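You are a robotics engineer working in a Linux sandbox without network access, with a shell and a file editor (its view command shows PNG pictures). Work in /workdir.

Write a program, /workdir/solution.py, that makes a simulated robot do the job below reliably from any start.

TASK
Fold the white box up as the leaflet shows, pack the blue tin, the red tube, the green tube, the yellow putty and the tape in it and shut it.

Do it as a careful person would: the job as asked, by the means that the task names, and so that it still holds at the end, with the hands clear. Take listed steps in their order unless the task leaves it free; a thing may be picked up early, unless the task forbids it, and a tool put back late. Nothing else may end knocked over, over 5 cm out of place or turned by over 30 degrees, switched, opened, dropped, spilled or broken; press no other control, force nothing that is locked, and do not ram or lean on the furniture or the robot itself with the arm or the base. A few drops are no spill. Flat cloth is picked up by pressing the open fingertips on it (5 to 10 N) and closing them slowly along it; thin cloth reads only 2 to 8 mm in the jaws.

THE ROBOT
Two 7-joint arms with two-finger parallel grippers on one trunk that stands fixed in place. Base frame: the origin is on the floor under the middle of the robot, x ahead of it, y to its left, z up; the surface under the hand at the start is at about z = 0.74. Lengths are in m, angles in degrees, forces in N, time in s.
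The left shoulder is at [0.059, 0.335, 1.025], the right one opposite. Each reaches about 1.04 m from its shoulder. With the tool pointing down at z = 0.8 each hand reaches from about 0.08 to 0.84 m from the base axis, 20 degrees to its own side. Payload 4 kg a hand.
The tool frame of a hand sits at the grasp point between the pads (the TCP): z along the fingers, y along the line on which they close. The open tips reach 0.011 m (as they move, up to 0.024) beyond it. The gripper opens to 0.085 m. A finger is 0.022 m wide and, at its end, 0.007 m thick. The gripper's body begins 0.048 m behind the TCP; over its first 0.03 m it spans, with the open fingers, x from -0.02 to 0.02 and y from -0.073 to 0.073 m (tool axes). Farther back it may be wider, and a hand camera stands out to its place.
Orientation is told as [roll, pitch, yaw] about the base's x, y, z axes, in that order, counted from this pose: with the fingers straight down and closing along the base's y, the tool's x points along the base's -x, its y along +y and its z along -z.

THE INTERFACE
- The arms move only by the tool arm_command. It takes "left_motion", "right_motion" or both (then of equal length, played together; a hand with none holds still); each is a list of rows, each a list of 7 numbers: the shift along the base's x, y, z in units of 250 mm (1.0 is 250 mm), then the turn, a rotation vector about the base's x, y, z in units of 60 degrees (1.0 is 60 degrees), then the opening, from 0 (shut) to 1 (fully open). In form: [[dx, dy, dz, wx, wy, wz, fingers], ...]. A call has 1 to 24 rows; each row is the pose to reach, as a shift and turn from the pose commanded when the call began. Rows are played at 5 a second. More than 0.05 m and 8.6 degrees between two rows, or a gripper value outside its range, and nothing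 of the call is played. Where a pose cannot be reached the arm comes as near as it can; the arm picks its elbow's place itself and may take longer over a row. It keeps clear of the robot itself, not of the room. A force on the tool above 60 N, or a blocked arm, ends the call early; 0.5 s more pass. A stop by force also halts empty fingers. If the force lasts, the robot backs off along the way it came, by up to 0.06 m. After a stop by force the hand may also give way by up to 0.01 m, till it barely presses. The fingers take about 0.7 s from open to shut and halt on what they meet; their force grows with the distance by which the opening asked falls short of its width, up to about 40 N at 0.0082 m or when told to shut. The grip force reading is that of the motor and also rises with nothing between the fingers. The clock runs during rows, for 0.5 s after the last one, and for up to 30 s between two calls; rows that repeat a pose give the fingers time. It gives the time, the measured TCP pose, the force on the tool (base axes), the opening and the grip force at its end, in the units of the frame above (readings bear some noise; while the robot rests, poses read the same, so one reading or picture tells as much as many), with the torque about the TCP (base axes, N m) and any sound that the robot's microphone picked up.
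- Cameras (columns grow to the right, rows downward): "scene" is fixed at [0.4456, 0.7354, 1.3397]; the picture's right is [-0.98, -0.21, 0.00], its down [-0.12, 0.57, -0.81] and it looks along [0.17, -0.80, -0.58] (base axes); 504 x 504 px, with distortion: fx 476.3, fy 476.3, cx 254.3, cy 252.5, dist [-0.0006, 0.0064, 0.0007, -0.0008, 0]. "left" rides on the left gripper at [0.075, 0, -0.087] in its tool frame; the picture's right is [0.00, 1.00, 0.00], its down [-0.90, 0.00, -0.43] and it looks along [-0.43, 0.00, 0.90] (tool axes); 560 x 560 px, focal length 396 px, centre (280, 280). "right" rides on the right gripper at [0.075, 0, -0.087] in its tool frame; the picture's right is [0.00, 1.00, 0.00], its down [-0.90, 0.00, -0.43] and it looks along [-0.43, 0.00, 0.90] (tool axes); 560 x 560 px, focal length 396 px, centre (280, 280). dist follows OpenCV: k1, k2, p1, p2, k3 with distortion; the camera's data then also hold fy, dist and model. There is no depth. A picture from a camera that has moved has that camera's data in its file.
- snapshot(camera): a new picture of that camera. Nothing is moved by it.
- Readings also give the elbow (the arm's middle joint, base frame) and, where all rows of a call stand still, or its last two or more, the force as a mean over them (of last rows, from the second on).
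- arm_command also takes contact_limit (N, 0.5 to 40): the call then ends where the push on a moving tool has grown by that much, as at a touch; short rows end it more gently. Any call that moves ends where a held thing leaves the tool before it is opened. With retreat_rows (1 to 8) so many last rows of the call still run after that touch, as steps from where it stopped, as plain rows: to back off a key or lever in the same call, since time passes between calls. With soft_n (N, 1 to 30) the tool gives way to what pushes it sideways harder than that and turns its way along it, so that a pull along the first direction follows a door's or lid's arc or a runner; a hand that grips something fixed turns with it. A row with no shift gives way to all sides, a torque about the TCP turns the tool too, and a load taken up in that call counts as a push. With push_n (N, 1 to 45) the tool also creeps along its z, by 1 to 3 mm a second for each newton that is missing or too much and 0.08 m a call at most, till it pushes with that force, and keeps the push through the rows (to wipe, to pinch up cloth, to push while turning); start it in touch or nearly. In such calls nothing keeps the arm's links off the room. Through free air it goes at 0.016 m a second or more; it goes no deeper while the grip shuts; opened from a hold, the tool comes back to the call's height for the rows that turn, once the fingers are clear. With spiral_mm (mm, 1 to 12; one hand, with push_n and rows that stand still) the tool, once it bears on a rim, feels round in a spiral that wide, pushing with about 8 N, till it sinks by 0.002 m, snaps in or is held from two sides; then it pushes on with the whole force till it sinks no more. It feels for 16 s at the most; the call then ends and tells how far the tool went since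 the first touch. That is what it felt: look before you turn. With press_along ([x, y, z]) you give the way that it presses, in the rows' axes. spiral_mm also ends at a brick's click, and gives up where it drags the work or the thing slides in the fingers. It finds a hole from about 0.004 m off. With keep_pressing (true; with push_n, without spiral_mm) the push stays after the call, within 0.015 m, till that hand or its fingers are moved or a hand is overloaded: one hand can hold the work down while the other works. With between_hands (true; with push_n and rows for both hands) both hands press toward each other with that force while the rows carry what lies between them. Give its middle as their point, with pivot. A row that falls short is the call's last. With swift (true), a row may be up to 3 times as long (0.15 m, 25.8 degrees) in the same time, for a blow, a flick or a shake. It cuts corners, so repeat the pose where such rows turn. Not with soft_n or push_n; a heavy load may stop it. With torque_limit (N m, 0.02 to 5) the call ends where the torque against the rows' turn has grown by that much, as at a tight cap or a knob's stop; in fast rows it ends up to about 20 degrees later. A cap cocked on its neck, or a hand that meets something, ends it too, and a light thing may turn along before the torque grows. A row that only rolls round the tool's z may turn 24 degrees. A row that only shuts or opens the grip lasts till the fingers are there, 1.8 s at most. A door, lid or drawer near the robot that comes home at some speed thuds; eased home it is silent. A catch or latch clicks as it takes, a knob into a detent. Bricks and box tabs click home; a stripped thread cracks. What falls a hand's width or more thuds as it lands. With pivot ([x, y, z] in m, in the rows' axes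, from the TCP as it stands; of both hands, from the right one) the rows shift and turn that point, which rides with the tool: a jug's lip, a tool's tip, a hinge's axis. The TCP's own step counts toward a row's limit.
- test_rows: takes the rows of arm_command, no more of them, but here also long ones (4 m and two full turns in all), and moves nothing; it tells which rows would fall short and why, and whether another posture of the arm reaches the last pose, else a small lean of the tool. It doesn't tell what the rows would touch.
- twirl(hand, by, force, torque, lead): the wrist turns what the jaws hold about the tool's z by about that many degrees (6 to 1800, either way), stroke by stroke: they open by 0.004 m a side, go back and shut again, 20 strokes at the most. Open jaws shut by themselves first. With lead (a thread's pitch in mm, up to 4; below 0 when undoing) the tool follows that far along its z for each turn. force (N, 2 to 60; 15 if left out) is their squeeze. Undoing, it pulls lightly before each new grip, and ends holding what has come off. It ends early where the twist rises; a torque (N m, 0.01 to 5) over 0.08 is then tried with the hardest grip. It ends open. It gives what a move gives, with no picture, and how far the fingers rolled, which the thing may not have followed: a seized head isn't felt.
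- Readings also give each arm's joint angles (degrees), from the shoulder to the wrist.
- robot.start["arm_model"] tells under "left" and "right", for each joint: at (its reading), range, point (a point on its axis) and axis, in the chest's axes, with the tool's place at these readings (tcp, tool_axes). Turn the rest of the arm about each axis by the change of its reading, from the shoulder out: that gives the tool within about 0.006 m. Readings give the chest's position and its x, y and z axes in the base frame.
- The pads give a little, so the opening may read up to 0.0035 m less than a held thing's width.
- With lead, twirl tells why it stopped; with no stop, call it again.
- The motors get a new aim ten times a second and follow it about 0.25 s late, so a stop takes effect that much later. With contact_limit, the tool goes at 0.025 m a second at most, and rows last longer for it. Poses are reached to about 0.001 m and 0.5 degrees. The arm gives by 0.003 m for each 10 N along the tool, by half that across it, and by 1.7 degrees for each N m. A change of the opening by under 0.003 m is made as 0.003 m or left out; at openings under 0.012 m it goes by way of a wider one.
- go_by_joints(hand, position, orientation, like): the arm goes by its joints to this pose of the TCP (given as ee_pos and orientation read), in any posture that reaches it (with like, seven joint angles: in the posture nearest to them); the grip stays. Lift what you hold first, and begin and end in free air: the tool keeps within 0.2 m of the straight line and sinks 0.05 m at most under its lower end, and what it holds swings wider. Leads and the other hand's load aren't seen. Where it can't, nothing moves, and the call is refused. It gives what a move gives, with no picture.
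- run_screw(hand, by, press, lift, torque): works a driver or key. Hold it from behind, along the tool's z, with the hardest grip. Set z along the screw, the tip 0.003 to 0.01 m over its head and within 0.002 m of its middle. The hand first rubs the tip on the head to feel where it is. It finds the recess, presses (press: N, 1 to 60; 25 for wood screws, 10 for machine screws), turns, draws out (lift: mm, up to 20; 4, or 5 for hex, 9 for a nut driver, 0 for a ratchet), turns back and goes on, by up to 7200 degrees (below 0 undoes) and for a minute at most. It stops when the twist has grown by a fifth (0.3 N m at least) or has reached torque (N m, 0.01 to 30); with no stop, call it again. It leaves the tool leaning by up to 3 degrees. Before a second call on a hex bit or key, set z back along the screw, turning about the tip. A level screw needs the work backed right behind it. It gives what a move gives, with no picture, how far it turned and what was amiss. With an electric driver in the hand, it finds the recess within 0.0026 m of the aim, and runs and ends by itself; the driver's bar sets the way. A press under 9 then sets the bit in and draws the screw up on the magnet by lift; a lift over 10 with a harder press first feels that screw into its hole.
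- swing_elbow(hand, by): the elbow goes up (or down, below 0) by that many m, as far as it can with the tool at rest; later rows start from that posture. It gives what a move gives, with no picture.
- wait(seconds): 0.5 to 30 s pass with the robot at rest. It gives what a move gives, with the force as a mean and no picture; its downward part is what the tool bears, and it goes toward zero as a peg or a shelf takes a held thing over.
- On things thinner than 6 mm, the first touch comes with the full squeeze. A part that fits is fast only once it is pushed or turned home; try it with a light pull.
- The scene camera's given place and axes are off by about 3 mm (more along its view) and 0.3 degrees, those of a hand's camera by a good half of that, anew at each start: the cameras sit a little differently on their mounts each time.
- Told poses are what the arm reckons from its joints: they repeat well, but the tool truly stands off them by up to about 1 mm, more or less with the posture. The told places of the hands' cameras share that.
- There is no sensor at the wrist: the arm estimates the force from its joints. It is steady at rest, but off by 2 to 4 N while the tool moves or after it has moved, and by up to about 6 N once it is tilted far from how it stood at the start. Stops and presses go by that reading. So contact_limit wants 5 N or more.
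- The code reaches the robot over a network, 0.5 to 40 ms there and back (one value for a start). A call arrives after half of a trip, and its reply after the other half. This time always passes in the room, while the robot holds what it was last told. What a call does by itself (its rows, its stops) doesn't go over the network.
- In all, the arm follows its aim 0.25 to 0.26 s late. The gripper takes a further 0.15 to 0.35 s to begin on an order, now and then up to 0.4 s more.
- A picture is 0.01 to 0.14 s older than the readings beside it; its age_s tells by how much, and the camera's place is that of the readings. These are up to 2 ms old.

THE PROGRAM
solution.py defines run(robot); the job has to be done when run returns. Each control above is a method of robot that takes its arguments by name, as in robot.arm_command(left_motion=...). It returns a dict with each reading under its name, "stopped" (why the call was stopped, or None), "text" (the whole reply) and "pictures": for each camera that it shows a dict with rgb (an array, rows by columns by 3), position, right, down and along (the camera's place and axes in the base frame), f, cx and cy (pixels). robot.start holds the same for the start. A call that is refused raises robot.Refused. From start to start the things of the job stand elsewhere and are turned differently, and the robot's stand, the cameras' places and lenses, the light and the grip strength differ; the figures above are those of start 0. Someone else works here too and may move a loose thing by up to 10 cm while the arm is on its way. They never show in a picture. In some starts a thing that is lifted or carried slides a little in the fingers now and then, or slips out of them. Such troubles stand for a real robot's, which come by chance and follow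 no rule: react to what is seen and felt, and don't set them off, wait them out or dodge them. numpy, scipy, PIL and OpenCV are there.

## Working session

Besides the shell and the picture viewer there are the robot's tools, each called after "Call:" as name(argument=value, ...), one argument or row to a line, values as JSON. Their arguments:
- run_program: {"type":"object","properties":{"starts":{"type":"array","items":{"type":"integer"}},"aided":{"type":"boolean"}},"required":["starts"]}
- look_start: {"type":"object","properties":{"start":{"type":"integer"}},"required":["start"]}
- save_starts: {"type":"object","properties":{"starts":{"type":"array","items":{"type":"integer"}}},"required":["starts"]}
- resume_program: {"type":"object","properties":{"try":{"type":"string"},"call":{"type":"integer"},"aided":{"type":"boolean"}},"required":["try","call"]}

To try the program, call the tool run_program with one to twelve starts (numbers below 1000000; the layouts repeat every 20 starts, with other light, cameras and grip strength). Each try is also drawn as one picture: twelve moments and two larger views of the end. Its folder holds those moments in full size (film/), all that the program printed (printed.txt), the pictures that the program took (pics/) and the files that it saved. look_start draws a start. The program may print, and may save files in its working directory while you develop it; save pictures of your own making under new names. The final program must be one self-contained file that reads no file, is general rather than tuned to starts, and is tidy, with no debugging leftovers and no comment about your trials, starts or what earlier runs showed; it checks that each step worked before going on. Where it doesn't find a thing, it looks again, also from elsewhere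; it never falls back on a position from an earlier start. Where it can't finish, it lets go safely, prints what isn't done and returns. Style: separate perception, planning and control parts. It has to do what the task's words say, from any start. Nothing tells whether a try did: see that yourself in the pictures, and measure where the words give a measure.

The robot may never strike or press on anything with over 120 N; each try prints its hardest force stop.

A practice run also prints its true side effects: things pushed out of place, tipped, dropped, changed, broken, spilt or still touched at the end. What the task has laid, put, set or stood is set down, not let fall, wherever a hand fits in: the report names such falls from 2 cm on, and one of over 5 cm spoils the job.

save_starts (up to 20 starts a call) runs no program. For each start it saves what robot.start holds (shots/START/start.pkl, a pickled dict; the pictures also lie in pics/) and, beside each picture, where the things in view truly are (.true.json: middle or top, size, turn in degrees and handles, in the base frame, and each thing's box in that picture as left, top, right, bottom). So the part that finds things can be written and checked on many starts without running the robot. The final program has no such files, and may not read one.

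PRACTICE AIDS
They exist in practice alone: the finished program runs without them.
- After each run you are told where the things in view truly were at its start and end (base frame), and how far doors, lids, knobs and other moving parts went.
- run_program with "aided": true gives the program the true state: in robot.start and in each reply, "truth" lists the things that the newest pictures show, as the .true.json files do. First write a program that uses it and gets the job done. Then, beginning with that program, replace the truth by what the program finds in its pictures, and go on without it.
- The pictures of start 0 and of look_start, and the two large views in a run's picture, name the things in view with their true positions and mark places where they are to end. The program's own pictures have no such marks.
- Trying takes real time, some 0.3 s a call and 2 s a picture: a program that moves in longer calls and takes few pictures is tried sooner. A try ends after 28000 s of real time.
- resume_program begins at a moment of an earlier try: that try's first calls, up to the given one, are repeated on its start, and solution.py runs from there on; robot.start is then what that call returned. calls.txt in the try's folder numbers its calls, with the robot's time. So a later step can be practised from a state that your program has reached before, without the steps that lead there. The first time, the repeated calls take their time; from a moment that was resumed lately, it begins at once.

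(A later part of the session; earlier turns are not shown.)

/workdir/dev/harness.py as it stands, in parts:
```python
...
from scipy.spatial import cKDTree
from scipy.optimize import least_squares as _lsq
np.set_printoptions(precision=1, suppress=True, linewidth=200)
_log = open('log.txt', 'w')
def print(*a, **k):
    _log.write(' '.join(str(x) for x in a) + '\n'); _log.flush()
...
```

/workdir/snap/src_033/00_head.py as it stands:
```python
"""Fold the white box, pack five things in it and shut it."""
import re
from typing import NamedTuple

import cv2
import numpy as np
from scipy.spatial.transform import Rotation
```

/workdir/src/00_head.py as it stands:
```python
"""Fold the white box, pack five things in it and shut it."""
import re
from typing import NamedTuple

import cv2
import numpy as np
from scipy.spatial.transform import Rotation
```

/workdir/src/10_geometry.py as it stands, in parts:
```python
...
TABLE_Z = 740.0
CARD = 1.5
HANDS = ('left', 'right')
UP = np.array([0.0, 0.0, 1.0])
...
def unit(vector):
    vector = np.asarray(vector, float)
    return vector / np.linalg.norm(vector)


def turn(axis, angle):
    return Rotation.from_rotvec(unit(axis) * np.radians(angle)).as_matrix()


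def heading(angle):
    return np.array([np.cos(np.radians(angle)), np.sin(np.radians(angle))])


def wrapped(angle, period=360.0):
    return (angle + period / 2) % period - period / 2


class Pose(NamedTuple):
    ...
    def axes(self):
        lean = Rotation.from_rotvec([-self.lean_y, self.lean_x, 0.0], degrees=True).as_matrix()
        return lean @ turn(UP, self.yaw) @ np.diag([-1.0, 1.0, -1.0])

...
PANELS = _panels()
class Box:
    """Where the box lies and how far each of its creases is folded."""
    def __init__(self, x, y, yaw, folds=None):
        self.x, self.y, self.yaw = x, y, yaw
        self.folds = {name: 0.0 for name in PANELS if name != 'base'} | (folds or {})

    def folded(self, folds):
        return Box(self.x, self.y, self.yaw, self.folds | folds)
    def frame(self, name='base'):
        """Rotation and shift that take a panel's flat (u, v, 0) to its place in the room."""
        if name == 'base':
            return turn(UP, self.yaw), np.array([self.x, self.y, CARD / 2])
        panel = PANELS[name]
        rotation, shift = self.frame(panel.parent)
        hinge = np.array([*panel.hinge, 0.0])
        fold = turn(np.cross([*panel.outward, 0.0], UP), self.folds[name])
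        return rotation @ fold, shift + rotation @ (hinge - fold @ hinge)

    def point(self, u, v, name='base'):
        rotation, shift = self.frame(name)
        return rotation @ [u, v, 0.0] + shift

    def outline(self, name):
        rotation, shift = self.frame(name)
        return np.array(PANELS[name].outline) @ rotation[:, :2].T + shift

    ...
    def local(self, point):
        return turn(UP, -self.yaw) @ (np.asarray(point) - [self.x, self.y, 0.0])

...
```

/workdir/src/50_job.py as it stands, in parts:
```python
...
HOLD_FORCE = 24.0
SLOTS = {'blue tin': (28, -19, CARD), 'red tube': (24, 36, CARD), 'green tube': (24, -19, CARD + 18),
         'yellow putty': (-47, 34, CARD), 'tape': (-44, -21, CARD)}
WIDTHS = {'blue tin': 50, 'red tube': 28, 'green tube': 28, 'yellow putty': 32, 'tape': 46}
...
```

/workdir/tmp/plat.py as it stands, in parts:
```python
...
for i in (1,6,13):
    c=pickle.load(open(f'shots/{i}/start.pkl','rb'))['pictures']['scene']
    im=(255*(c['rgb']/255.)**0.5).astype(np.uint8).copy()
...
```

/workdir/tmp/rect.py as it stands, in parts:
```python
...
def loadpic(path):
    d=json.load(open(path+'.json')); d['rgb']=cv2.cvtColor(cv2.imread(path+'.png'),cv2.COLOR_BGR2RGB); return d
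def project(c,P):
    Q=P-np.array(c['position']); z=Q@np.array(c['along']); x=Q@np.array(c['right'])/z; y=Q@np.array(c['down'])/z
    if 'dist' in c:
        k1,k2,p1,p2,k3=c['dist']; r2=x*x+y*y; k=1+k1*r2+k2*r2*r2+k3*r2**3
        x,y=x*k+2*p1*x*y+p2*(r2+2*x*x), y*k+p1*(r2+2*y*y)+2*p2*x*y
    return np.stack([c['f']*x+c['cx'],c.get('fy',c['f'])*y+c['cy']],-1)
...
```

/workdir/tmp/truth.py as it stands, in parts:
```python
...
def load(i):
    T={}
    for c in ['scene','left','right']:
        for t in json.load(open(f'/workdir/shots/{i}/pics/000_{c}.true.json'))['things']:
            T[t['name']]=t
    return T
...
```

View /workdir/tmp/m.png

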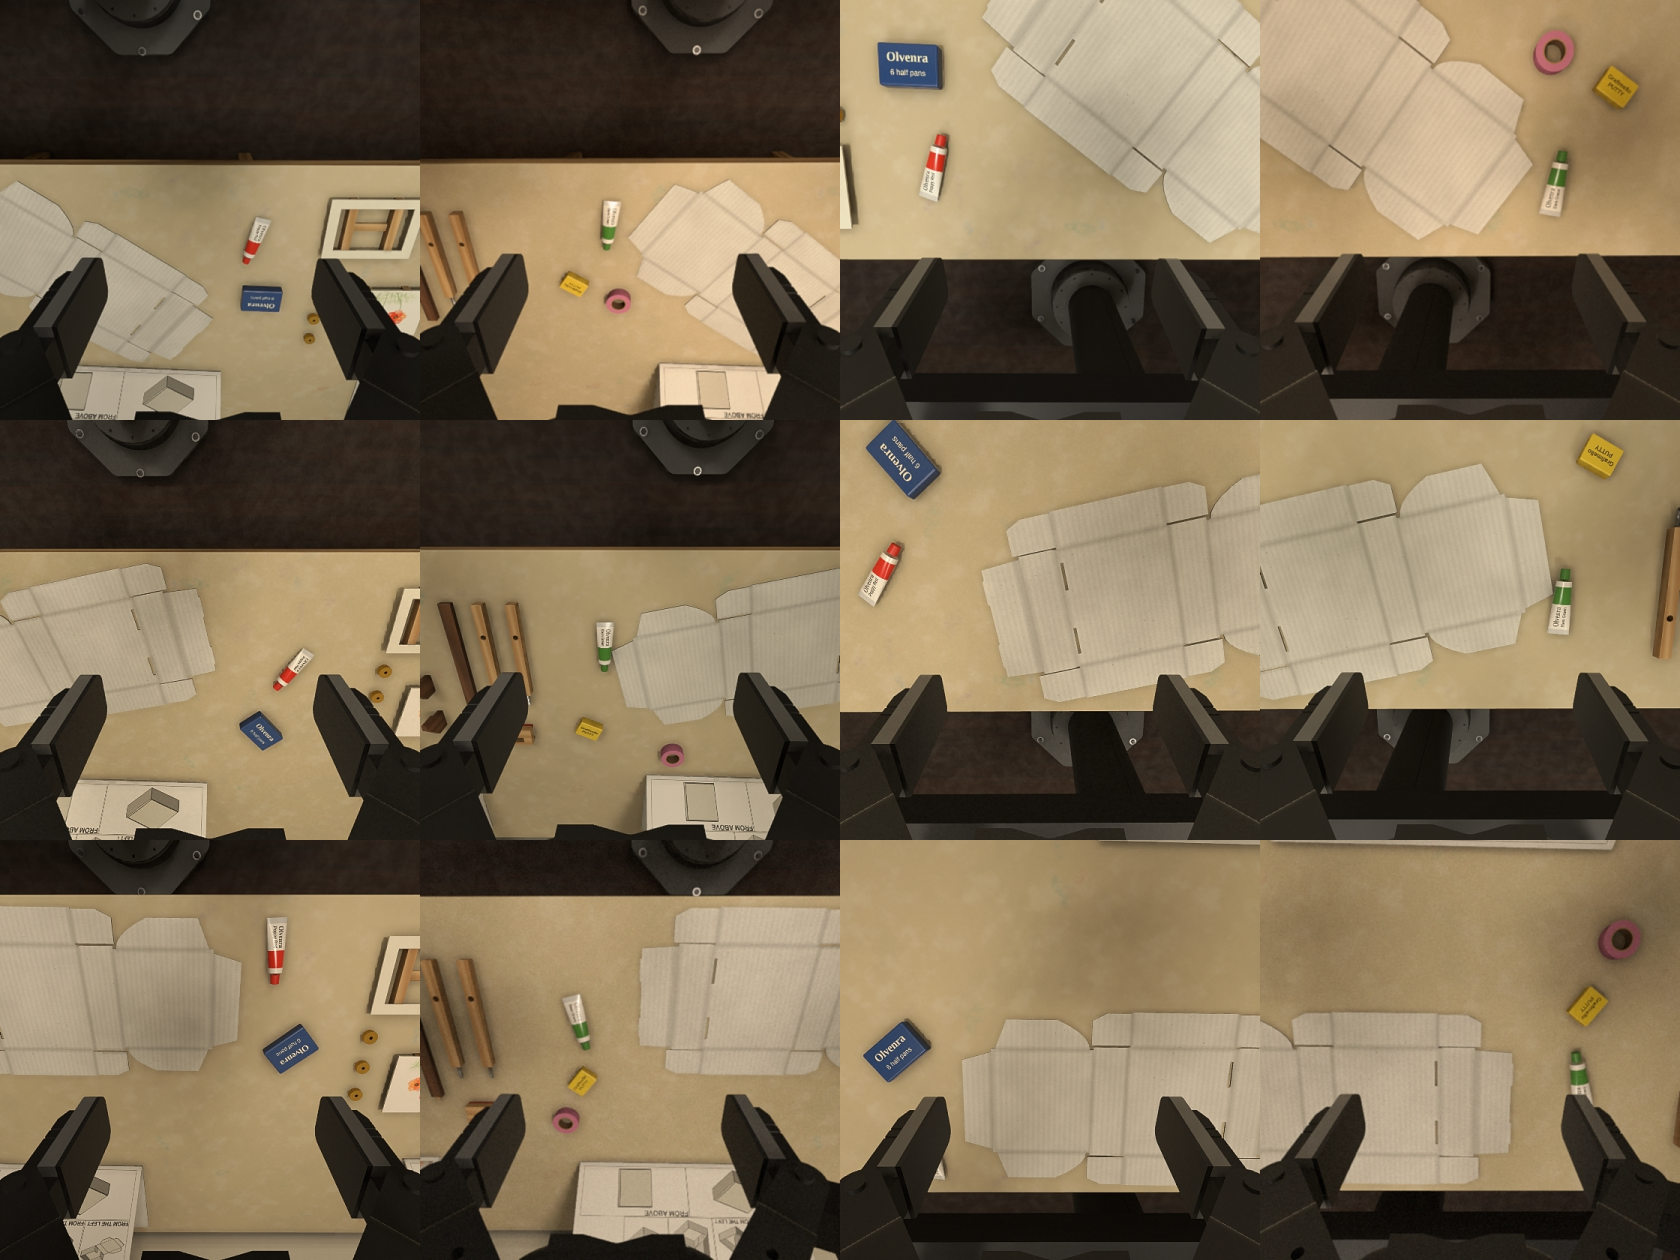

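```bash
cd /workdir && cat > tmp/col.py <<'EOF'
import sys, pickle, glob; sys.path.insert(0,'tmp')
from rect import *; from truth import load
exec(open('src/00_head.py').read()+open('src/10_geometry.py').read())
np.set_printoptions(precision=2,suppress=True,linewidth=200)
def feat(rgb):
    l=np.log(rgb.astype(np.float32)+6); return np.stack([(l[...,0]+l[...,1])/2-l[...,2], l[...,0]-l[...,1], l.mean(-1)],-1)
res={}
for s in range(20):
    d=pickle.load(open(f'shots/{s}/start.pkl','rb')); T=load(s); b=T['white box']; box=Box(b['centre'][0]*1000,b['centre'][1]*1000,b['yaw'])
    for cam in ('left','right'):
        c=d['pictures'][cam]; F=feat(cv2.GaussianBlur(c['rgb'],(0,0),1.0))
        def at(P):
            p=project(c,(np.array(P)+[0,0,740])/1000).astype(int); ok=(p>3).all(1)&(p[:,0]<556)&(p[:,1]<335)
            return F[p[ok,1],p[ok,0]]
        card=at([box.point(u,v) for u in range(-60,61,10) for v in range(-160,290,10)])
        tab=at([(x,y,0) for x in range(430,760,10) for y in range(-350,350,10) if not (abs(box.local((x,y,0))[0])<140 and -190<box.local((x,y,0))[1]<315)])
        t=np.median(tab,0); line=f'{s}{cam[0]} tab {t} iqr {np.subtract(*np.percentile(tab,[85,15],axis=0))}'
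        if len(card)>20: line+=f' card {np.median(card,0)-t} {np.subtract(*np.percentile(card,[95,5],axis=0))}'; res.setdefault('card',[]).append(np.median(card,0)-t)
        if s%3==0: print(line)
        for n in ['blue tin','red tube','green tube','yellow putty','tape']:
            o=T[n]; cx,cy=np.array(o['centre'][:2])*1000; h=heading(o['yaw']); w=np.array([-h[1],h[0]])
            if n=='tape': P=[(cx+17*np.cos(a),cy+17*np.sin(a),18) for a in np.arange(0,6.2,.3)]
            elif 'tube' in n: P=[(*(np.array([cx,cy])+h*a+w*e),16) for a in range(6,20,2) for e in (-4,0,4)]
            else: P=[(*(np.array([cx,cy])+h*a+w*e),18) for a in range(-18,19,4) for e in range(-13,14,4)]
            v=at(P)
            if len(v)>15: res.setdefault(n,[]).append(np.median(v,0)-t)
for n,v in res.items(): print(n,len(v),np.min(v,0),np.median(v,0),np.max(v,0))
print({n:(T[n]['size']) for n in T if 'white box ' not in n})
EOF
python3 tmp/col.py
```

```text
0l tab [0.4  0.12 4.83] iqr [0.05 0.02 0.27] card [-0.19 -0.06  0.21] [0.03 0.01 0.16]
0r tab [0.38 0.11 4.97] iqr [0.06 0.03 0.39] card [-0.19 -0.06  0.31] [0.02 0.01 0.12]
3l tab [0.39 0.11 4.77] iqr [0.03 0.02 0.19] card [-0.17 -0.06  0.12] [0.04 0.03 0.31]
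3r tab [0.43 0.13 4.77] iqr [0.03 0.02 0.09] card [-0.18 -0.06  0.18] [0.05 0.02 0.27]
6l tab [0.38 0.13 4.6 ] iqr [0.03 0.02 0.23] card [-0.19 -0.07  0.25] [0.04 0.02 0.27]
6r tab [0.42 0.15 4.79] iqr [0.03 0.02 0.18] card [-0.2  -0.07  0.24] [0.02 0.02 0.12]
9l tab [0.38 0.1  4.65] iqr [0.04 0.02 0.18] card [-0.18 -0.07  0.26] [0.03 0.02 0.24]
9r tab [0.42 0.15 4.66] iqr [0.04 0.02 0.21] card [-0.18 -0.07  0.26] [0.03 0.02 0.16]
12l tab [0.41 0.14 4.76] iqr [0.04 0.03 0.16] card [-0.16 -0.06  0.1 ] [0.04 0.03 0.29]
12r tab [0.42 0.14 4.78] iqr [0.04 0.02 0.17] card [-0.18 -0.06  0.18] [0.05 0.03 0.24]
15l tab [0.46 0.21 4.98] iqr [0.04 0.01 0.16] card [-0.18 -0.06  0.13] [0.03 0.01 0.14]
15r tab [0.31 0.08 5.42] iqr [0.05 0.06 0.09] card [-0.16 -0.06  0.09] [0.06 0.06 0.07]
18l tab [0.39 0.14 4.9 ] iqr [0.06 0.04 0.29] card [-0.16 -0.06  0.17] [0.05 0.03 0.36]
18r tab [0.4  0.12 4.53] iqr [0.04 0.02 0.28] card [-0.18 -0.07  0.33] [0.02 0.02 0.15]
card 40 [-0.21 -0.07  0.04] [-0.18 -0.06  0.21] [-0.15 -0.05  0.37]
red tube 17 [ 0.33  0.83 -0.82] [ 0.66  1.15 -0.65] [ 0.77  1.23 -0.34]
green tube 20 [ 0.1  -0.59 -0.96] [ 0.32 -0.52 -0.64] [ 0.37 -0.44 -0.38]
yellow putty 9 [ 0.84  0.07 -0.39] [ 0.89  0.07 -0.2 ] [ 1.1   0.1  -0.16]
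blue tin 12 [-0.74 -0.34 -0.63] [-0.53 -0.22 -0.41] [-0.34 -0.11  0.28]
tape 7 [-0.2   0.37 -0.32] [-0.18  0.39 -0.19] [-0.16  0.4  -0.1 ]
{'white box': [0.162, 0.151, 0.002], 'blue tin': [0.074, 0.05, 0.018], 'red tube': [0.088, 0.028, 0.02], 'green tube': [0.088, 0.028, 0.02], 'yellow putty': [0.044, 0.032, 0.017], 'tape': [0.046, 0.046, 0.018], 'box leaflet': [0.42, 0.193, 0.265]}
```

```bash
cd /workdir && python3 - <<'EOF'
import pickle, cv2, numpy as np, glob
for s in range(20):
    d=pickle.load(open(f'shots/{s}/start.pkl','rb'))
    print(s,[(c,round(p['f'],1),p['rgb'].shape[0],'dist' in p) for c,p in d['pictures'].items() if c!='scene'],end=' ')
fs=sorted(glob.glob('runs/032_start9/pics/*_left.png')+glob.glob('runs/032_start9/pics/*_right.png'))
print([f.split('/')[-1] for f in fs])
ims=[cv2.imread(f'runs/032_start9/pics/{n}.png') for n in ('327_left','341_right','356_right','371_right','335_left','379_right')]
cv2.imwrite('tmp/m.png',np.vstack([np.hstack(ims[:3]),np.hstack(ims[3:])]))
EOF
python3 -c "
import json
for t in json.load(open('/workdir/shots/9/pics/000_right.true.json'))['things']:
    if 'white' not in t['name']: print(t)"
```

```text
0 [('right', 396.0, 560, False), ('left', 396.0, 560, False)] 1 [('right', 396.0, 560, False), ('left', 396.0, 560, False)] 2 [('right', 396.0, 560, False), ('left', 396.0, 560, False)] 3 [('right', 396.0, 560, False), ('left', 396.0, 560, False)] 4 [('right', 396.0, 560, False), ('left', 396.0, 560, False)] 5 [('right', 396.0, 560, False), ('left', 396.0, 560, False)] 6 [('right', 396.0, 560, False), ('left', 396.0, 560, False)] 7 [('right', 396.0, 560, False), ('left', 396.0, 560, False)] 8 [('right', 396.0, 560, False), ('left', 396.0, 560, False)] 9 [('right', 396.0, 560, False), ('left', 396.0, 560, False)] 10 [('right',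 396.0, 560, False), ('left', 396.0, 560, False)] 11 [('right', 396.0, 560, False), ('left', 396.0, 560, False)] 12 [('right', 396.0, 560, False), ('left', 396.0, 560, False)] 13 [('right', 396.0, 560, False), ('left', 396.0, 560, False)] 14 [('right', 396.0, 560, False), ('left', 396.0, 560, False)] 15 [('right', 396.0, 560, False), ('left', 396.0, 560, False)] 16 [('right', 396.0, 560, False), ('left', 396.0, 560, False)] 17 [('right', 396.0, 560, False), ('left', 396.0, 560, False)] 18 [('right', 396.0, 560, False), ('left', 396.0, 560, False)] 19 [('right', 396.0, 560, False), ('left', 396.0, 560, False)] ['312_left.png', '315_left.png', '321_left.png', '327_left.png', '330_left.png', '335_left.png', '341_right.png', '345_right.png', '350_right.png', '356_right.png', '359_right.png', '364_right.png', '371_right.png', '374_right.png', '379_right.png', '394_left.png', '396_left.png', '400_left.png', '409_left.png']
{'name': 'blue tin', 'centre': [0.528, 0.34, 0.749], 'size': [0.074, 0.05, 0.018], 'yaw': 142.0, 'tilt': 0, 'foot_top_z': [0.74, 0.758]}
{'name': 'red tube', 'centre': [0.368, 0.287, 0.748], 'size': [0.088, 0.028, 0.02], 'yaw': 13.0, 'tilt': 10, 'foot_top_z': [0.733, 0.763]}
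{'name': 'green tube', 'centre': [0.438, -0.324, 0.748], 'size': [0.088, 0.028, 0.02], 'yaw': 13.0, 'tilt': 10, 'foot_top_z': [0.733, 0.763], 'box': [83, 32, 146, 151]}
{'name': 'yellow putty', 'centre': [0.602, -0.139, 0.748], 'size': [0.044, 0.032, 0.017], 'yaw': 39.0, 'tilt': 0, 'foot_top_z': [0.74, 0.757], 'box': [306, 248, 357, 301]}
{'name': 'tape', 'centre': [0.603, -0.275, 0.749], 'size': [0.046, 0.046, 0.018], 'yaw': 103.0, 'tilt': 0, 'foot_top_z': [0.74, 0.758], 'box': [172, 251, 221, 300]}
```

View /workdir/tmp/m.png

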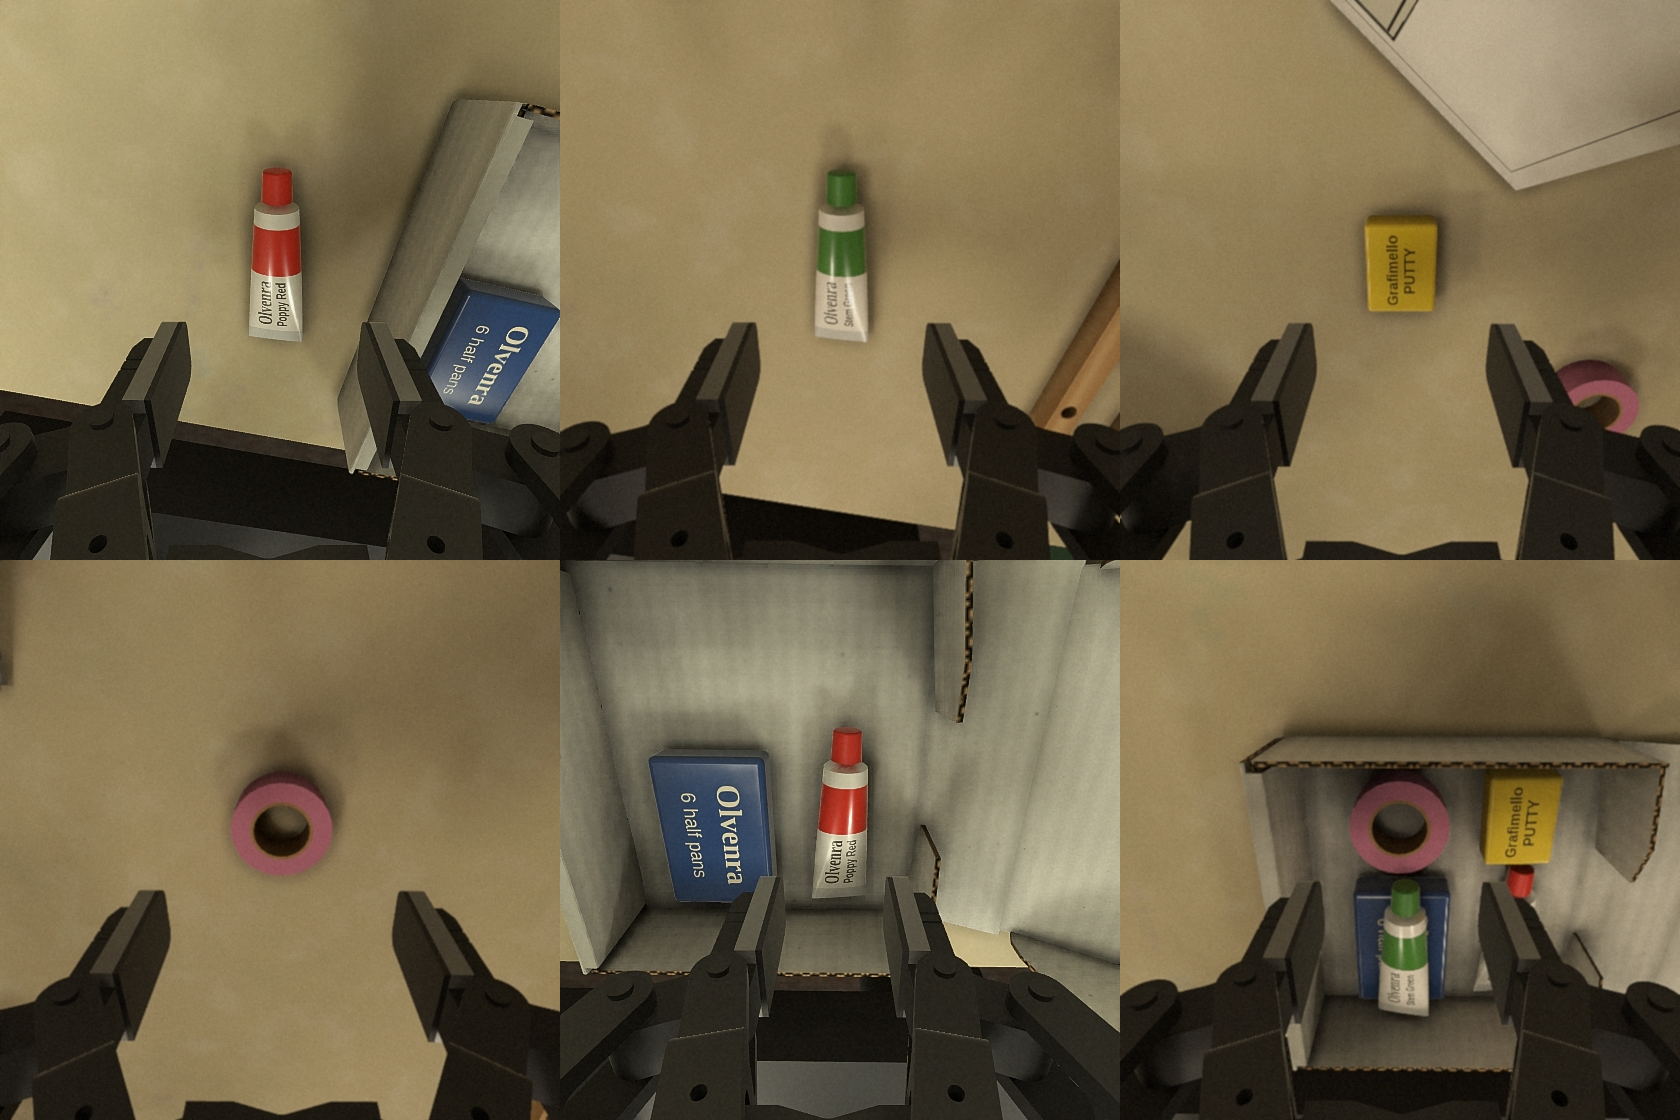

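```bash
cd /workdir && python3 - <<'EOF'
p='src/00_head.py'; s=open(p).read()
s=s.replace('import re\n','import copy\nimport re\n').replace('from scipy.spatial.transform','from scipy.optimize import least_squares\nfrom scipy.spatial.transform')
open(p,'w').write(s)
p='src/10_geometry.py'; s=open(p).read()
s=s.replace('''    return Rotation.from_rotvec(unit(axis) * np.radians(angle)).as_matrix()
''','''    return cv2.Rodrigues(unit(axis) * np.radians(angle))[0]
''')
s=s.replace('''        self.folds = {name: 0.0 for name in PANELS if name != 'base'} | (folds or {})
''','''        self.folds = {name: 0.0 for name in PANELS if name != 'base'} | (folds or {})
        self._frames = {'base': (turn(UP, yaw), np.array([x, y, CARD / 2]))}
''')
i=s.index("        if name == 'base':\n            return turn"); j=s.index('    def point(self')
s=s[:i]+'''        if name not in self._frames:
            panel = PANELS[name]
            rotation, shift = self.frame(panel.parent)
            hinge = np.array([*panel.hinge, 0.0])
            fold = turn([panel.outward[1], -panel.outward[0], 0.0], self.folds[name])
            self._frames[name] = rotation @ fold, shift + rotation @ (hinge - fold @ hinge)
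        return self._frames[name]

'''+s[j:]
s=s.rstrip()+'''


def _block(length, width, height):
    return np.array([(x * length / 2, y * width / 2, z) for x in (-1, 1) for y in (-1, 1) for z in (0, height)])


def _ring(diameter, height):
    return np.array([(*heading(angle) * diameter / 2, z) for angle in range(0, 360, 15) for z in (0, height)])


def _tube_colours():
    """The cap and the band of a tube that lies with its cap toward +x."""
    sections = [(44, 6.3, 6.3), (17, 11.0, 8.5), (-8, 12.5, 5.0)]
    return np.array([(x, wide * cos, 8 + 0.176 * x + high * sin)
                     for x, wide, high in sections for cos, sin in map(heading, range(0, 360, 30))])


class Kind(NamedTuple):
    """A thing to pack: its size, its coloured part, and that colour's offset from the table's."""
    length: float
    width: float
    height: float
    shape: np.ndarray
    yellow: tuple
    red: tuple


THINGS = {
    'blue tin': Kind(74, 50, 18, _block(73, 49, 18), (-3.0, -0.33), (-1.0, -0.05)),
    'red tube': Kind(88, 28, 22, _tube_colours(), (0.1, 3.0), (0.55, 3.0)),
    'green tube': Kind(88, 28, 22, _tube_colours(), (-0.1, 1.0), (-2.0, -0.24)),
    'yellow putty': Kind(44, 32, 17, _block(43, 31, 17), (0.42, 3.0), (-0.05, 0.17)),
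    'tape': Kind(46, 46, 18, _ring(46, 18), (-0.45, 0.03), (0.19, 0.75)),
}


class Thing(NamedTuple):
    """Where a thing lies; z is the height of what it rests on."""
    name: str
    x: float
    y: float
    yaw: float
    z: float = 0.0

    @property
    def kind(self):
        return THINGS[self.name]

    def placed(self, points):
        return points @ turn(UP, self.yaw).T + [self.x, self.y, self.z]


'''
open(p,'w').write(s)
EOF
cat > src/20_perception.py <<'EOF'
# ======================================================================================
# Perception
# ======================================================================================

MAP_ORIGIN = np.array([100.0, -760.0])
MAP_SIZE = np.array([880.0, 1520.0])
CARD_YELLOW = -0.18
MOUNT_SPREAD = np.array([2.0, 2.0, 2.0, 0.2, 0.2, 0.2])


def colour_channels(rgb):
    """Yellowness, redness and lightness, as logarithms so that shade cancels out of the first two."""
    red, green, blue = np.moveaxis(np.log(rgb + 6), -1, 0)
    return np.dstack([(red + green) / 2 - blue, red - green, (red + green + blue) / 3])


def table_colour(picture):
    """The table's colour to this camera: that of the yellower of the large bright areas."""
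    colours = colour_channels(cv2.blur(picture['rgb'].astype(np.float32), (5, 5))).reshape(-1, 3)
    colours = colours[colours[:, 2] > np.percentile(colours[:, 2], 90) - 0.7]
    return np.median(colours[np.abs(colours[:, 0] - np.percentile(colours[:, 0], 80)) < 0.06], axis=0)


class View:
    """A picture from a hand with open jaws, and its camera's place in the working frame."""

    def __init__(self, picture, flip, table, camera):
        self.camera = camera
        self.position = np.array(picture['position']) * flip * 1000 - UP * TABLE_Z
        self.axes = np.array([picture[name] for name in ('right', 'down', 'along')]) * flip
        self.lens = np.array([[picture['f'], 0, picture['cx'] - 0.5], [0, picture['f'], picture['cy'] - 0.5], [0, 0, 1]])
        rgb = cv2.GaussianBlur(picture['rgb'].astype(np.float32), (0, 0), 0.9)
        self.colour = (colour_channels(rgb) - table).astype(np.float32)
        warm = rgb[..., :2].mean(axis=2) + 6
        self.white = ((rgb[..., 2] + 6 - warm * np.exp(-table[0])) / np.exp(table[2])).astype(np.float32)
        row, column = np.indices(rgb.shape[:2])
        x, y = (column - picture['cx']) / picture['f'], (row - picture['cy']) / picture['f']
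        fingers = (y > 0.11) & (np.abs(x) > 0.31 + 0.5 * np.maximum(y - 0.32, 0)) | (y > 0.6)
        self.clear = (~fingers).astype(np.float32)

    def remounted(self, error):
        """The view with the camera shifted (mm) and turned (degrees) in its own axes."""
        view = copy.copy(self)
        view.position = self.position + error[:3] @ self.axes
        view.axes = cv2.Rodrigues(np.radians(error[3:]))[0] @ self.axes
        return view

    def pixels(self, points):
        rays = (points - self.position) @ (self.lens @ self.axes).T
        return rays[..., :2] / rays[..., 2:]

    def shadow(self, points):
        """The places on the table that the points hide."""
        return self.position[:2] + (points - self.position)[:, :2] * (
            self.position[2] / (self.position[2] - points[:, 2:]))

    def from_above(self, cell):
        """Maps of the table's plane (columns along x, rows along y): colour, and what was in sight."""
        plane = np.array([[cell, 0, 0], [0, cell, 0], [*MAP_ORIGIN, 0] - self.position]).T
        size = tuple(int(n) for n in MAP_SIZE / cell)
        colour, clear = (cv2.warpPerspective(image, self.lens @ self.axes @ plane, size,
                                             flags=cv2.WARP_INVERSE_MAP | cv2.INTER_LINEAR)
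                         for image in (self.colour, self.clear))
        return *np.moveaxis(colour, -1, 0), clear > 0.99


def sample(image, pixels):
    pixels = pixels.astype(np.float32)
    flat = pixels.reshape(len(pixels), -1, 2)
    return cv2.remap(image, flat[..., 0], flat[..., 1], cv2.INTER_LINEAR).reshape(pixels.shape[:-1])


def drawn(polygons, shape):
    """A mask of the polygons."""
    mask = np.zeros(shape, np.uint8)
    for polygon in polygons:
        cv2.fillPoly(mask, [np.round(np.asarray(polygon) * 16).astype(np.int32)], 1, shift=4)
    return mask


def grown(mask, radius):
    return cv2.distanceTransform((mask == 0).astype(np.uint8), cv2.DIST_L2, 5) <= radius


# ---- the table

def bare_table(view, cell):
    yellow, red, light, seen = view.from_above(cell)
    return seen & (np.abs(yellow) < 0.09) & (np.abs(red) < 0.06) & (light > -0.65)


def table_edge(views):
    """The x at which the dark floor gives way to the table, or None."""
    votes = 0
    for view in views:
        _, _, light, seen = view.from_above(1)
        floor, table = seen & (light < -0.65), bare_table(view, 1)
        votes = votes + (floor[:, :-8] & table[:, 8:]).sum(axis=0)
    if votes.max() < 80:
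        return None
    peak = np.argmax(votes)
    around = np.arange(max(peak - 10, 0), peak + 11)
    return MAP_ORIGIN[0] + 4 + np.average(around, weights=votes[around])


# ---- the box

def rough_box(views, box, yaws):
    """The place and yaw at which the box's outline best covers what is white."""
    cell, half = 4, 85
    whites = []
    for view in views:
        yellow, _, light, seen = view.from_above(cell)
        card = np.clip(2 * yellow / CARD_YELLOW - 1, -1, 1)
        whites.append(np.where(light > -0.65, card, -1) * seen.astype(np.float32))
    best = (-np.inf, box)
    for yaw in yaws:
        turned, score = Box(box.x, box.y, yaw, box.folds), 0
        for view, white in zip(views, whites):
            inside = drawn([(view.shadow(turned.outline(name)) - [box.x, box.y]) / cell + half for name in PANELS],
                           (2 * half + 1, 2 * half + 1))
            pattern = 2 * inside.astype(np.float32) - grown(inside, 6)
            score = score + cv2.filter2D(white, -1, pattern, borderType=cv2.BORDER_CONSTANT)
        _, top, _, where = cv2.minMaxLoc(score)
        if top > best[0]:
            best = (top, Box(*MAP_ORIGIN + cell * np.array(where), yaw, box.folds))
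    return best[1]


def _rim_points():
    """For each panel, points along its outline (u, v, 0), the outline's direction and the way out."""
    rims = {}
    for name, panel in PANELS.items():
        corners = np.array([(*corner, 0.0) for corner in panel.outline])
        rows = []
        for a, b in zip(corners, np.roll(corners, -1, axis=0)):
            along = unit(b - a)
            out = np.cross(along, UP) * np.sign(np.cross(along, UP) @ (a - corners.mean(axis=0)))
            count = int(np.linalg.norm(b - a) / 6)
            rows += [(a + (b - a) * k / count, along, out) for k in range(1, count)]
        rims[name] = np.array(rows)
    return rims


RIMS = _rim_points()


def rim(box, view, names=PANELS):
    """The rim points of the panels, on the face that is turned to the camera, with their directions."""
    parts = []
    for name in names:
        rotation, shift = box.frame(name)
        part = RIMS[name] @ rotation.T
        part[:, 0] += shift + rotation[:, 2] * np.sign((view.position - shift) @ rotation[:, 2]) * CARD / 2
        parts.append(part)
    return np.moveaxis(np.concatenate(parts), 1, 0)


def rim_pixels(box, view, names=PANELS):
    """The rim points in the picture, with the directions along the rim and out of the panel."""
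    points, along, out = rim(box, view, names)
    pixels = view.pixels(points)
    along = view.pixels(points + along) - pixels
    along /= np.linalg.norm(along, axis=1, keepdims=True)
    across = along[:, ::-1] * [1, -1]
    return pixels, along, across * np.sign(np.sum(across * (view.pixels(points + out) - pixels), axis=1))[:, None]


def outline_matches(box, view, reach):
    """Rim points on the box's silhouette, and where within reach the white really ends."""
    pixels, along, out = rim_pixels(box, view)
    covered = drawn([view.pixels(box.outline(name)) for name in PANELS], view.white.shape).astype(np.float32)
    probe = pixels[:, None] + out[:, None] * np.array([-4.0, 3.5, 7.0, -reach - 3.0, reach + 3.0])[:, None]
    cover = sample(covered, probe)
    chosen = np.flatnonzero((cover[:, 0] > 0.5) & (cover[:, 1:3].max(axis=1) < 0.5)
                            & (sample(view.clear, probe).min(axis=1) > 0.99))
    if not len(chosen):
        return chosen, np.zeros((0, 2)), np.zeros((0, 2)), np.zeros(0, bool)
    offsets = np.arange(-reach - 2, reach + 2.25, 0.25)
    lines = pixels[chosen, None] + out[chosen, None] * offsets[:, None]
    profile = np.mean([sample(view.white, lines + along[chosen, None] * side) for side in range(-3, 4)], axis=0)
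    fall = profile[:, :-16] - profile[:, 16:]
    peak = fall.max(axis=1, keepdims=True)
    near = (np.abs(offsets[8:-8] - offsets[8:-8][fall.argmax(axis=1), None]) < 3) * np.maximum(fall - 0.6 * peak, 1e-9)
    offset = (near * offsets[8:-8]).sum(axis=1) / near.sum(axis=1)
    return chosen, pixels[chosen] + out[chosen] * offset[:, None], out[chosen], peak[:, 0] > 0.04


def fit_box(views, box, loose=(), cameras=()):
    """Fits the box's place, its loose folds and the mounts of the named cameras to the silhouettes.

    Gives the box, the mounts' errors and the share of the silhouette that was found in its place.
    """
    start = np.array([box.x, box.y, box.yaw, *(box.folds[name] for name in loose), *np.zeros(6 * len(cameras))])
    spread = np.array([1e3] * 3 + [5.0] * len(loose) + list(MOUNT_SPREAD) * len(cameras))

    def unpacked(values):
        errors = dict(zip(cameras, values[3 + len(loose):].reshape(-1, 6)))
        return (Box(*values[:3], box.folds | dict(zip(loose, values[3:]))), errors,
                [view.remounted(errors[view.camera]) if errors else view for view in views])

    def misses(values, matches):
        trial, _, seen = unpacked(values)
        return np.concatenate([np.sum((view.pixels(rim(trial, view)[0][chosen]) - ends) * out, axis=1)[found]
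                               for view, (chosen, ends, out, found) in zip(seen, matches)])

    values = start
    for reach in (10, 5, 3):
        trial, _, seen = unpacked(values)
        matches = [outline_matches(trial, view, reach) for view in seen]
        values = least_squares(lambda v: np.r_[misses(v, matches), (v - start) / spread], values, loss='cauchy',
                               f_scale=reach / 3, x_scale='jac', max_nfev=8).x
    share = np.sum(np.abs(misses(values, matches)) < 2) / max(sum(len(match[0]) for match in matches), 100)
    return *unpacked(values)[:2], share


# ---- the things

DIRECTIONS = np.array([heading(angle) for angle in range(0, 360, 10)]).T


def blobs(view, kind):
    """Of each whole patch of the thing's colour and of about its size, its reach in all directions."""
    yellow, red, light, seen = view.from_above(1)
    match = seen & (light > -2.0) & (yellow > kind.yellow[0]) & (yellow < kind.yellow[1])
    match &= (red > kind.red[0]) & (red < kind.red[1])
    match = cv2.morphologyEx(match.astype(np.uint8), cv2.MORPH_OPEN, np.ones((4, 4)), anchor=(2, 2)) & match
    count, labels = cv2.connectedComponents(grown(match, 9).astype(np.uint8))
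    hidden = grown(~seen, 3)
    rows, columns = np.nonzero(match)
    for label in range(1, count):
        own = labels[rows, columns] == label
        if own.sum() > 200 and not hidden[rows[own], columns[own]].any():
            yield ((np.c_[columns[own], rows[own]] + MAP_ORIGIN) @ DIRECTIONS).max(axis=0) + 0.5


def find_thing(views, name, z=0.0):
    """The thing, resting at height z, that best explains a patch of its colour; and the misfit."""
    best = (None, np.inf)
    for view in views:
        for reach in blobs(view, THINGS[name]):
            def misses(values):
                thing = Thing(name, *values, z)
                return (view.shadow(thing.placed(thing.kind.shape)) @ DIRECTIONS).max(axis=0) - reach

            middle = np.array([*DIRECTIONS @ reach * 2 / len(reach), 0.0])
            middle = view.position + (middle - view.position) * (1 - (z + 10) / view.position[2])
            yaws = sorted(range(0, 360, 20), key=lambda yaw: np.std(np.add(*misses([*middle[:2], yaw]).reshape(2, -1))))
            for yaw in yaws[:4]:
                fit = least_squares(misses, [*middle[:2], yaw], max_nfev=12)
                misfit = np.sqrt(np.mean(fit.fun ** 2))
                if misfit < best[1]:
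                    best = (Thing(name, *fit.x, z), misfit)
    return best


EOF
cat > dev/pt.py <<'EOF'
"""perception test helpers"""
import sys, glob, json, pickle, time; sys.path.insert(0, '/workdir/tmp')
exec(''.join(open(f).read() for f in sorted(glob.glob('/workdir/src/[0-3]*.py'))))
from rect import loadpic
from truth import load
np.set_printoptions(precision=1, suppress=True, linewidth=200)
def overlay(view, pic, box, things=()):
    im = np.clip(pic['rgb'] * (150 / np.percentile(pic['rgb'], 70)), 0, 255).astype(np.uint8)[..., ::-1].copy()
    ch, ends, out, found = outline_matches(box, view, 3); px = rim_pixels(box, view)[0]
    for p in px: cv2.circle(im, tuple(np.round(p * 16).astype(int)), 8, (255, 0, 0), -1, shift=4)
    for i, e, f in zip(ch, ends, found):
        good = f and np.linalg.norm(e - px[i]) < 2
        cv2.circle(im, tuple(np.round(px[i] * 16).astype(int)), 20, (0, 200, 0) if good else (0, 0, 255), -1, shift=4)
    for t in things:
        if t: cv2.polylines(im, [cv2.convexHull(np.round(view.pixels(t.placed(t.kind.shape))).astype(np.int32))], True, (255, 255, 0))
    return im
EOF
cat > tmp/t1.py <<'EOF'
exec(open('/workdir/dev/pt.py').read())
for s in range(20):
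    d=pickle.load(open(f'shots/{s}/start.pkl','rb')); T=load(s); b=T['white box']
    t0=time.time()
    views=[View(d['pictures'][c],np.ones(3),table_colour(d['pictures'][c]),c) for c in HANDS]
    r=rough_box(views,Box(500,0,0),range(0,360,5)); t1=time.time()
    box,_,share=fit_box(views,r); t2=time.time()
    line='%2d edge %s err %s share %.2f t %.1f %.1f'%(s,np.round(table_edge(views) or 0),np.array([box.x-b['centre'][0]*1000,box.y-b['centre'][1]*1000,wrapped(box.yaw-b['yaw'])]),share,t1-t0,t2-t1)
    for n in THINGS:
        th,m=find_thing(views,n)
        line+=' | '+('-' if th is None else '%.0f %.0f %.0f m%.1f'%(th.x-T[n]['centre'][0]*1000,th.y-T[n]['centre'][1]*1000,0 if n=='tape' else wrapped(th.yaw-T[n]['yaw'],360 if 'tube' in n else 180),m))
    print(line,'%.1f'%(time.time()-t2))
EOF
python3 tmp/t1.py
```

```text
 0 edge 397.0 err [-1.   0.3 -0.3] share 0.95 t 1.3 0.1 | - | 33 -8 -171 m4.2 | 37 -5 175 m4.2 | - | 2 2 0 m0.6 0.9
 1 edge 348.0 err [-0.2 -1.  -0.3] share 0.54 t 0.8 0.1 | -2 3 1 m3.8 | 30 -16 -170 m4.4 | 37 -6 173 m3.8 | - | 4 -1 0 m0.3 0.6
 2 edge 0 err [ 1.1  2.4 -0.1] share 0.88 t 0.9 0.1 | - | - | 2 -0 1 m3.8 | 0 -0 -1 m1.6 | 0 -1 0 m0.2 0.9
 3 edge 396.0 err [-1.2  1.5 -0.1] share 0.88 t 1.1 0.1 | - | 32 23 -174 m3.9 | 33 7 168 m4.1 | -6 3 -1 m3.0 | - 0.9
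 4 edge 350.0 err [ 0.1  0.2 -0.4] share 0.98 t 1.1 0.1 | 1 1 1 m3.6 | 36 5 -175 m4.2 | 31 -17 -175 m4.2 | - | -1 2 0 m0.4 0.5
 5 edge 0 err [ 1.5 -0.8 -0.4] share 0.86 t 0.8 0.1 | 1 -1 -1 m2.3 | 3 -3 -0 m3.4 | 3 4 3 m3.7 | 1 3 -0 m1.4 | -0 3 0 m0.5 0.7
 6 edge 299.0 err [ 1.6 -1.5 -0.1] share 0.97 t 1.5 0.1 | - | - | 36 2 172 m4.7 | -1 -1 1 m2.7 | 0 -2 0 m0.7 1.0
 7 edge 399.0 err [ 0.3 -0.7  0.7] share 0.95 t 1.2 0.1 | - | 36 5 -177 m4.3 | 38 -4 175 m4.3 | 2 0 1 m1.6 | 2 0 0 m0.9 0.7
 8 edge 399.0 err [ 0.2 -0.7  0. ] share 0.97 t 0.8 0.1 | -0 -1 -1 m2.8 | 3 -0 0 m4.1 | 35 -7 178 m4.6 | -1 -0 1 m2.3 | 0 1 0 m0.4 0.6
 9 edge 0 err [ 0.5 -0.6  0.4] share 0.87 t 1.4 0.2 | 1 -1 -1 m2.3 | 3 1 -4 m3.4 | 3 2 4 m3.7 | 1 2 2 m2.0 | 1 2 0 m0.4 1.0
10 edge 0 err [ 0.2  0.7 -0.3] share 1.00 t 1.1 0.1 | - | - | 2 -1 3 m3.5 | 2 -0 -0 m1.7 | - 0.5
11 edge 345.0 err [-3.2  0.  -0.3] share 0.75 t 0.8 0.1 | - | 37 -10 -176 m4.5 | 34 -6 169 m3.9 | - | -4 1 0 m0.6 0.6
12 edge 400.0 err [ 1.4 -1.4  0.1] share 0.96 t 1.1 0.1 | - | 37 9 -180 m4.3 | 36 9 170 m3.9 | 1 -1 2 m2.1 | 1 -1 0 m0.6 0.9
13 edge 396.0 err [-0.9  0.6 -0. ] share 0.92 t 1.1 0.1 | - | 36 -0 -173 m4.0 | 34 -0 176 m4.3 | - | -0 4 0 m0.3 0.6
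14 edge 0 err [-0.  -2.9 -0.1] share 0.99 t 0.8 0.1 | - | 34 -12 -171 m4.5 | 37 5 170 m4.1 | 3 -1 2 m1.9 | 1 -2 0 m0.5 0.6
15 edge 394.0 err [-1.6  0.6 -0.2] share 0.97 t 1.1 0.1 | - | 34 -8 -173 m4.1 | 34 5 176 m4.2 | -3 0 5 m3.0 | -2 1 0 m0.7 1.0
16 edge 0 err [ 1.   0.3 -0.1] share 0.98 t 1.1 0.1 | - | 36 4 -170 m3.8 | 32 22 178 m4.0 | - | 2 0 0 m0.2 0.5
17 edge 0 err [ 0.6  2.2 -1.1] share 0.82 t 0.8 0.1 | - | 38 3 -172 m4.0 | 33 5 169 m4.0 | -2 3 1 m2.1 | -1 3 0 m0.6 1.0
18 edge 399.0 err [ 1.3 -0.2  0.1] share 0.93 t 1.1 0.1 | 2 -0 -0 m3.4 | 32 -20 -171 m4.4 | 6 2 4 m3.8 | 4 2 0 m1.6 | 4 2 0 m0.5 0.9
19 edge 0 err [ 2.4 -1.   0.7] share 0.80 t 0.8 0.1 | - | 3 0 -3 m3.1 | 35 -17 174 m4.5 | - | 6 1 0 m0.6 0.6
```

```bash
cd /workdir && cat > tmp/t2.py <<'EOF'
exec(open('/workdir/dev/pt.py').read())
T=load(9); ims=[]
for f,n in (('312_left','blue tin'),('327_left','red tube'),('341_right','green tube'),('356_right','yellow putty')):
    pic=loadpic('runs/032_start9/pics/'+f); v=View(pic,np.ones(3),table_colour(pic),'x')
    true=Thing(n,T[n]['centre'][0]*1000,T[n]['centre'][1]*1000,T[n]['yaw'])
    th,m=find_thing([v],n); print(th,true,m)
    for r in blobs(v,THINGS[n]): print(((v.shadow(true.placed(true.kind.shape))@DIRECTIONS).max(0)-r).round())
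    im=pic['rgb'][...,::-1].copy(); k=THINGS[n]; c=v.colour
    mk=(c[...,0]>k.yellow[0])&(c[...,0]<k.yellow[1])&(c[...,1]>k.red[0])&(c[...,1]<k.red[1])&(c[...,2]>-2)
    big=cv2.resize(im,None,fx=2,fy=2); cs,_=cv2.findContours(cv2.resize(mk.astype(np.uint8),None,fx=2,fy=2),0,1); cv2.drawContours(big,cs,-1,(255,255,255))
    cv2.polylines(big,[cv2.convexHull(np.round(2*v.pixels(true.placed(true.kind.shape))).astype(np.int32))],True,(255,255,0))
    ims.append(big[280:760,340:780])
cv2.imwrite('tmp/m.png',np.hstack(ims))
EOF
python3 tmp/t2.py
```

```text
Thing(name='blue tin', x=np.float64(531.0457275742222), y=np.float64(340.85920775470356), yaw=np.float64(141.45708423675825), z=0.0) Thing(name='blue tin', x=528.0, y=340.0, yaw=142.0, z=0.0) 2.171136571823542
[-1. -1. -2. -2. -2. -2. -1. -0.  1.  2.  2.  3.  3.  3.  3.  4.  5.  6.  7.  7.  6.  5.  5.  4.  3.  3.  3.  3.  3.  3.  2.  2.  1.  0.  0. -0.]
Thing(name='red tube', x=np.float64(371.437010528245), y=np.float64(289.40060369080436), yaw=np.float64(12.052683450281032), z=0.0) Thing(name='red tube', x=368.0, y=287.0, yaw=13.0, z=0.0) 2.2345604875717053
[-2. -2. -2. -2. -2. -2. -1. -1. -1. -1. -1.  0.  2.  3.  4.  5.  5.  6.  6.  6.  6.  7.  7.  7.  6.  6.  5.  5.  3.  2.  1.  1.  1. -0. -1. -1.]
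Thing(name='green tube', x=np.float64(441.6685801914515), y=np.float64(-323.49140823653727), yaw=np.float64(12.667299820633437), z=0.0) Thing(name='green tube', x=438.0, y=-324.0, yaw=13.0, z=0.0) 2.8563627601411565
[-1. -1. -1. -1. -0. -0.  0.  1.  1.  2.  1.  3.  4.  5.  6.  6.  7.  7.  7.  6.  6.  6.  6.  6.  6.  5.  4.  4.  1.  0.  0.  0.  0. -0. -1. -1.]
Thing(name='yellow putty', x=np.float64(604.0939160435644), y=np.float64(-138.06872154525223), yaw=np.float64(218.39683499843642), z=0.0) Thing(name='yellow putty', x=602.0, y=-139.0, yaw=39.0, z=0.0) 1.6279786536620118
[-0. -0. -0. -0. -1.  0.  0.  1.  1.  1.  1.  0.  0.  0.  1.  2.  3.  4.  5.  4.  4.  3.  3.  4.  4.  4.  4.  4.  3.  1.  0. -2. -2. -1. -1. -0.]
```

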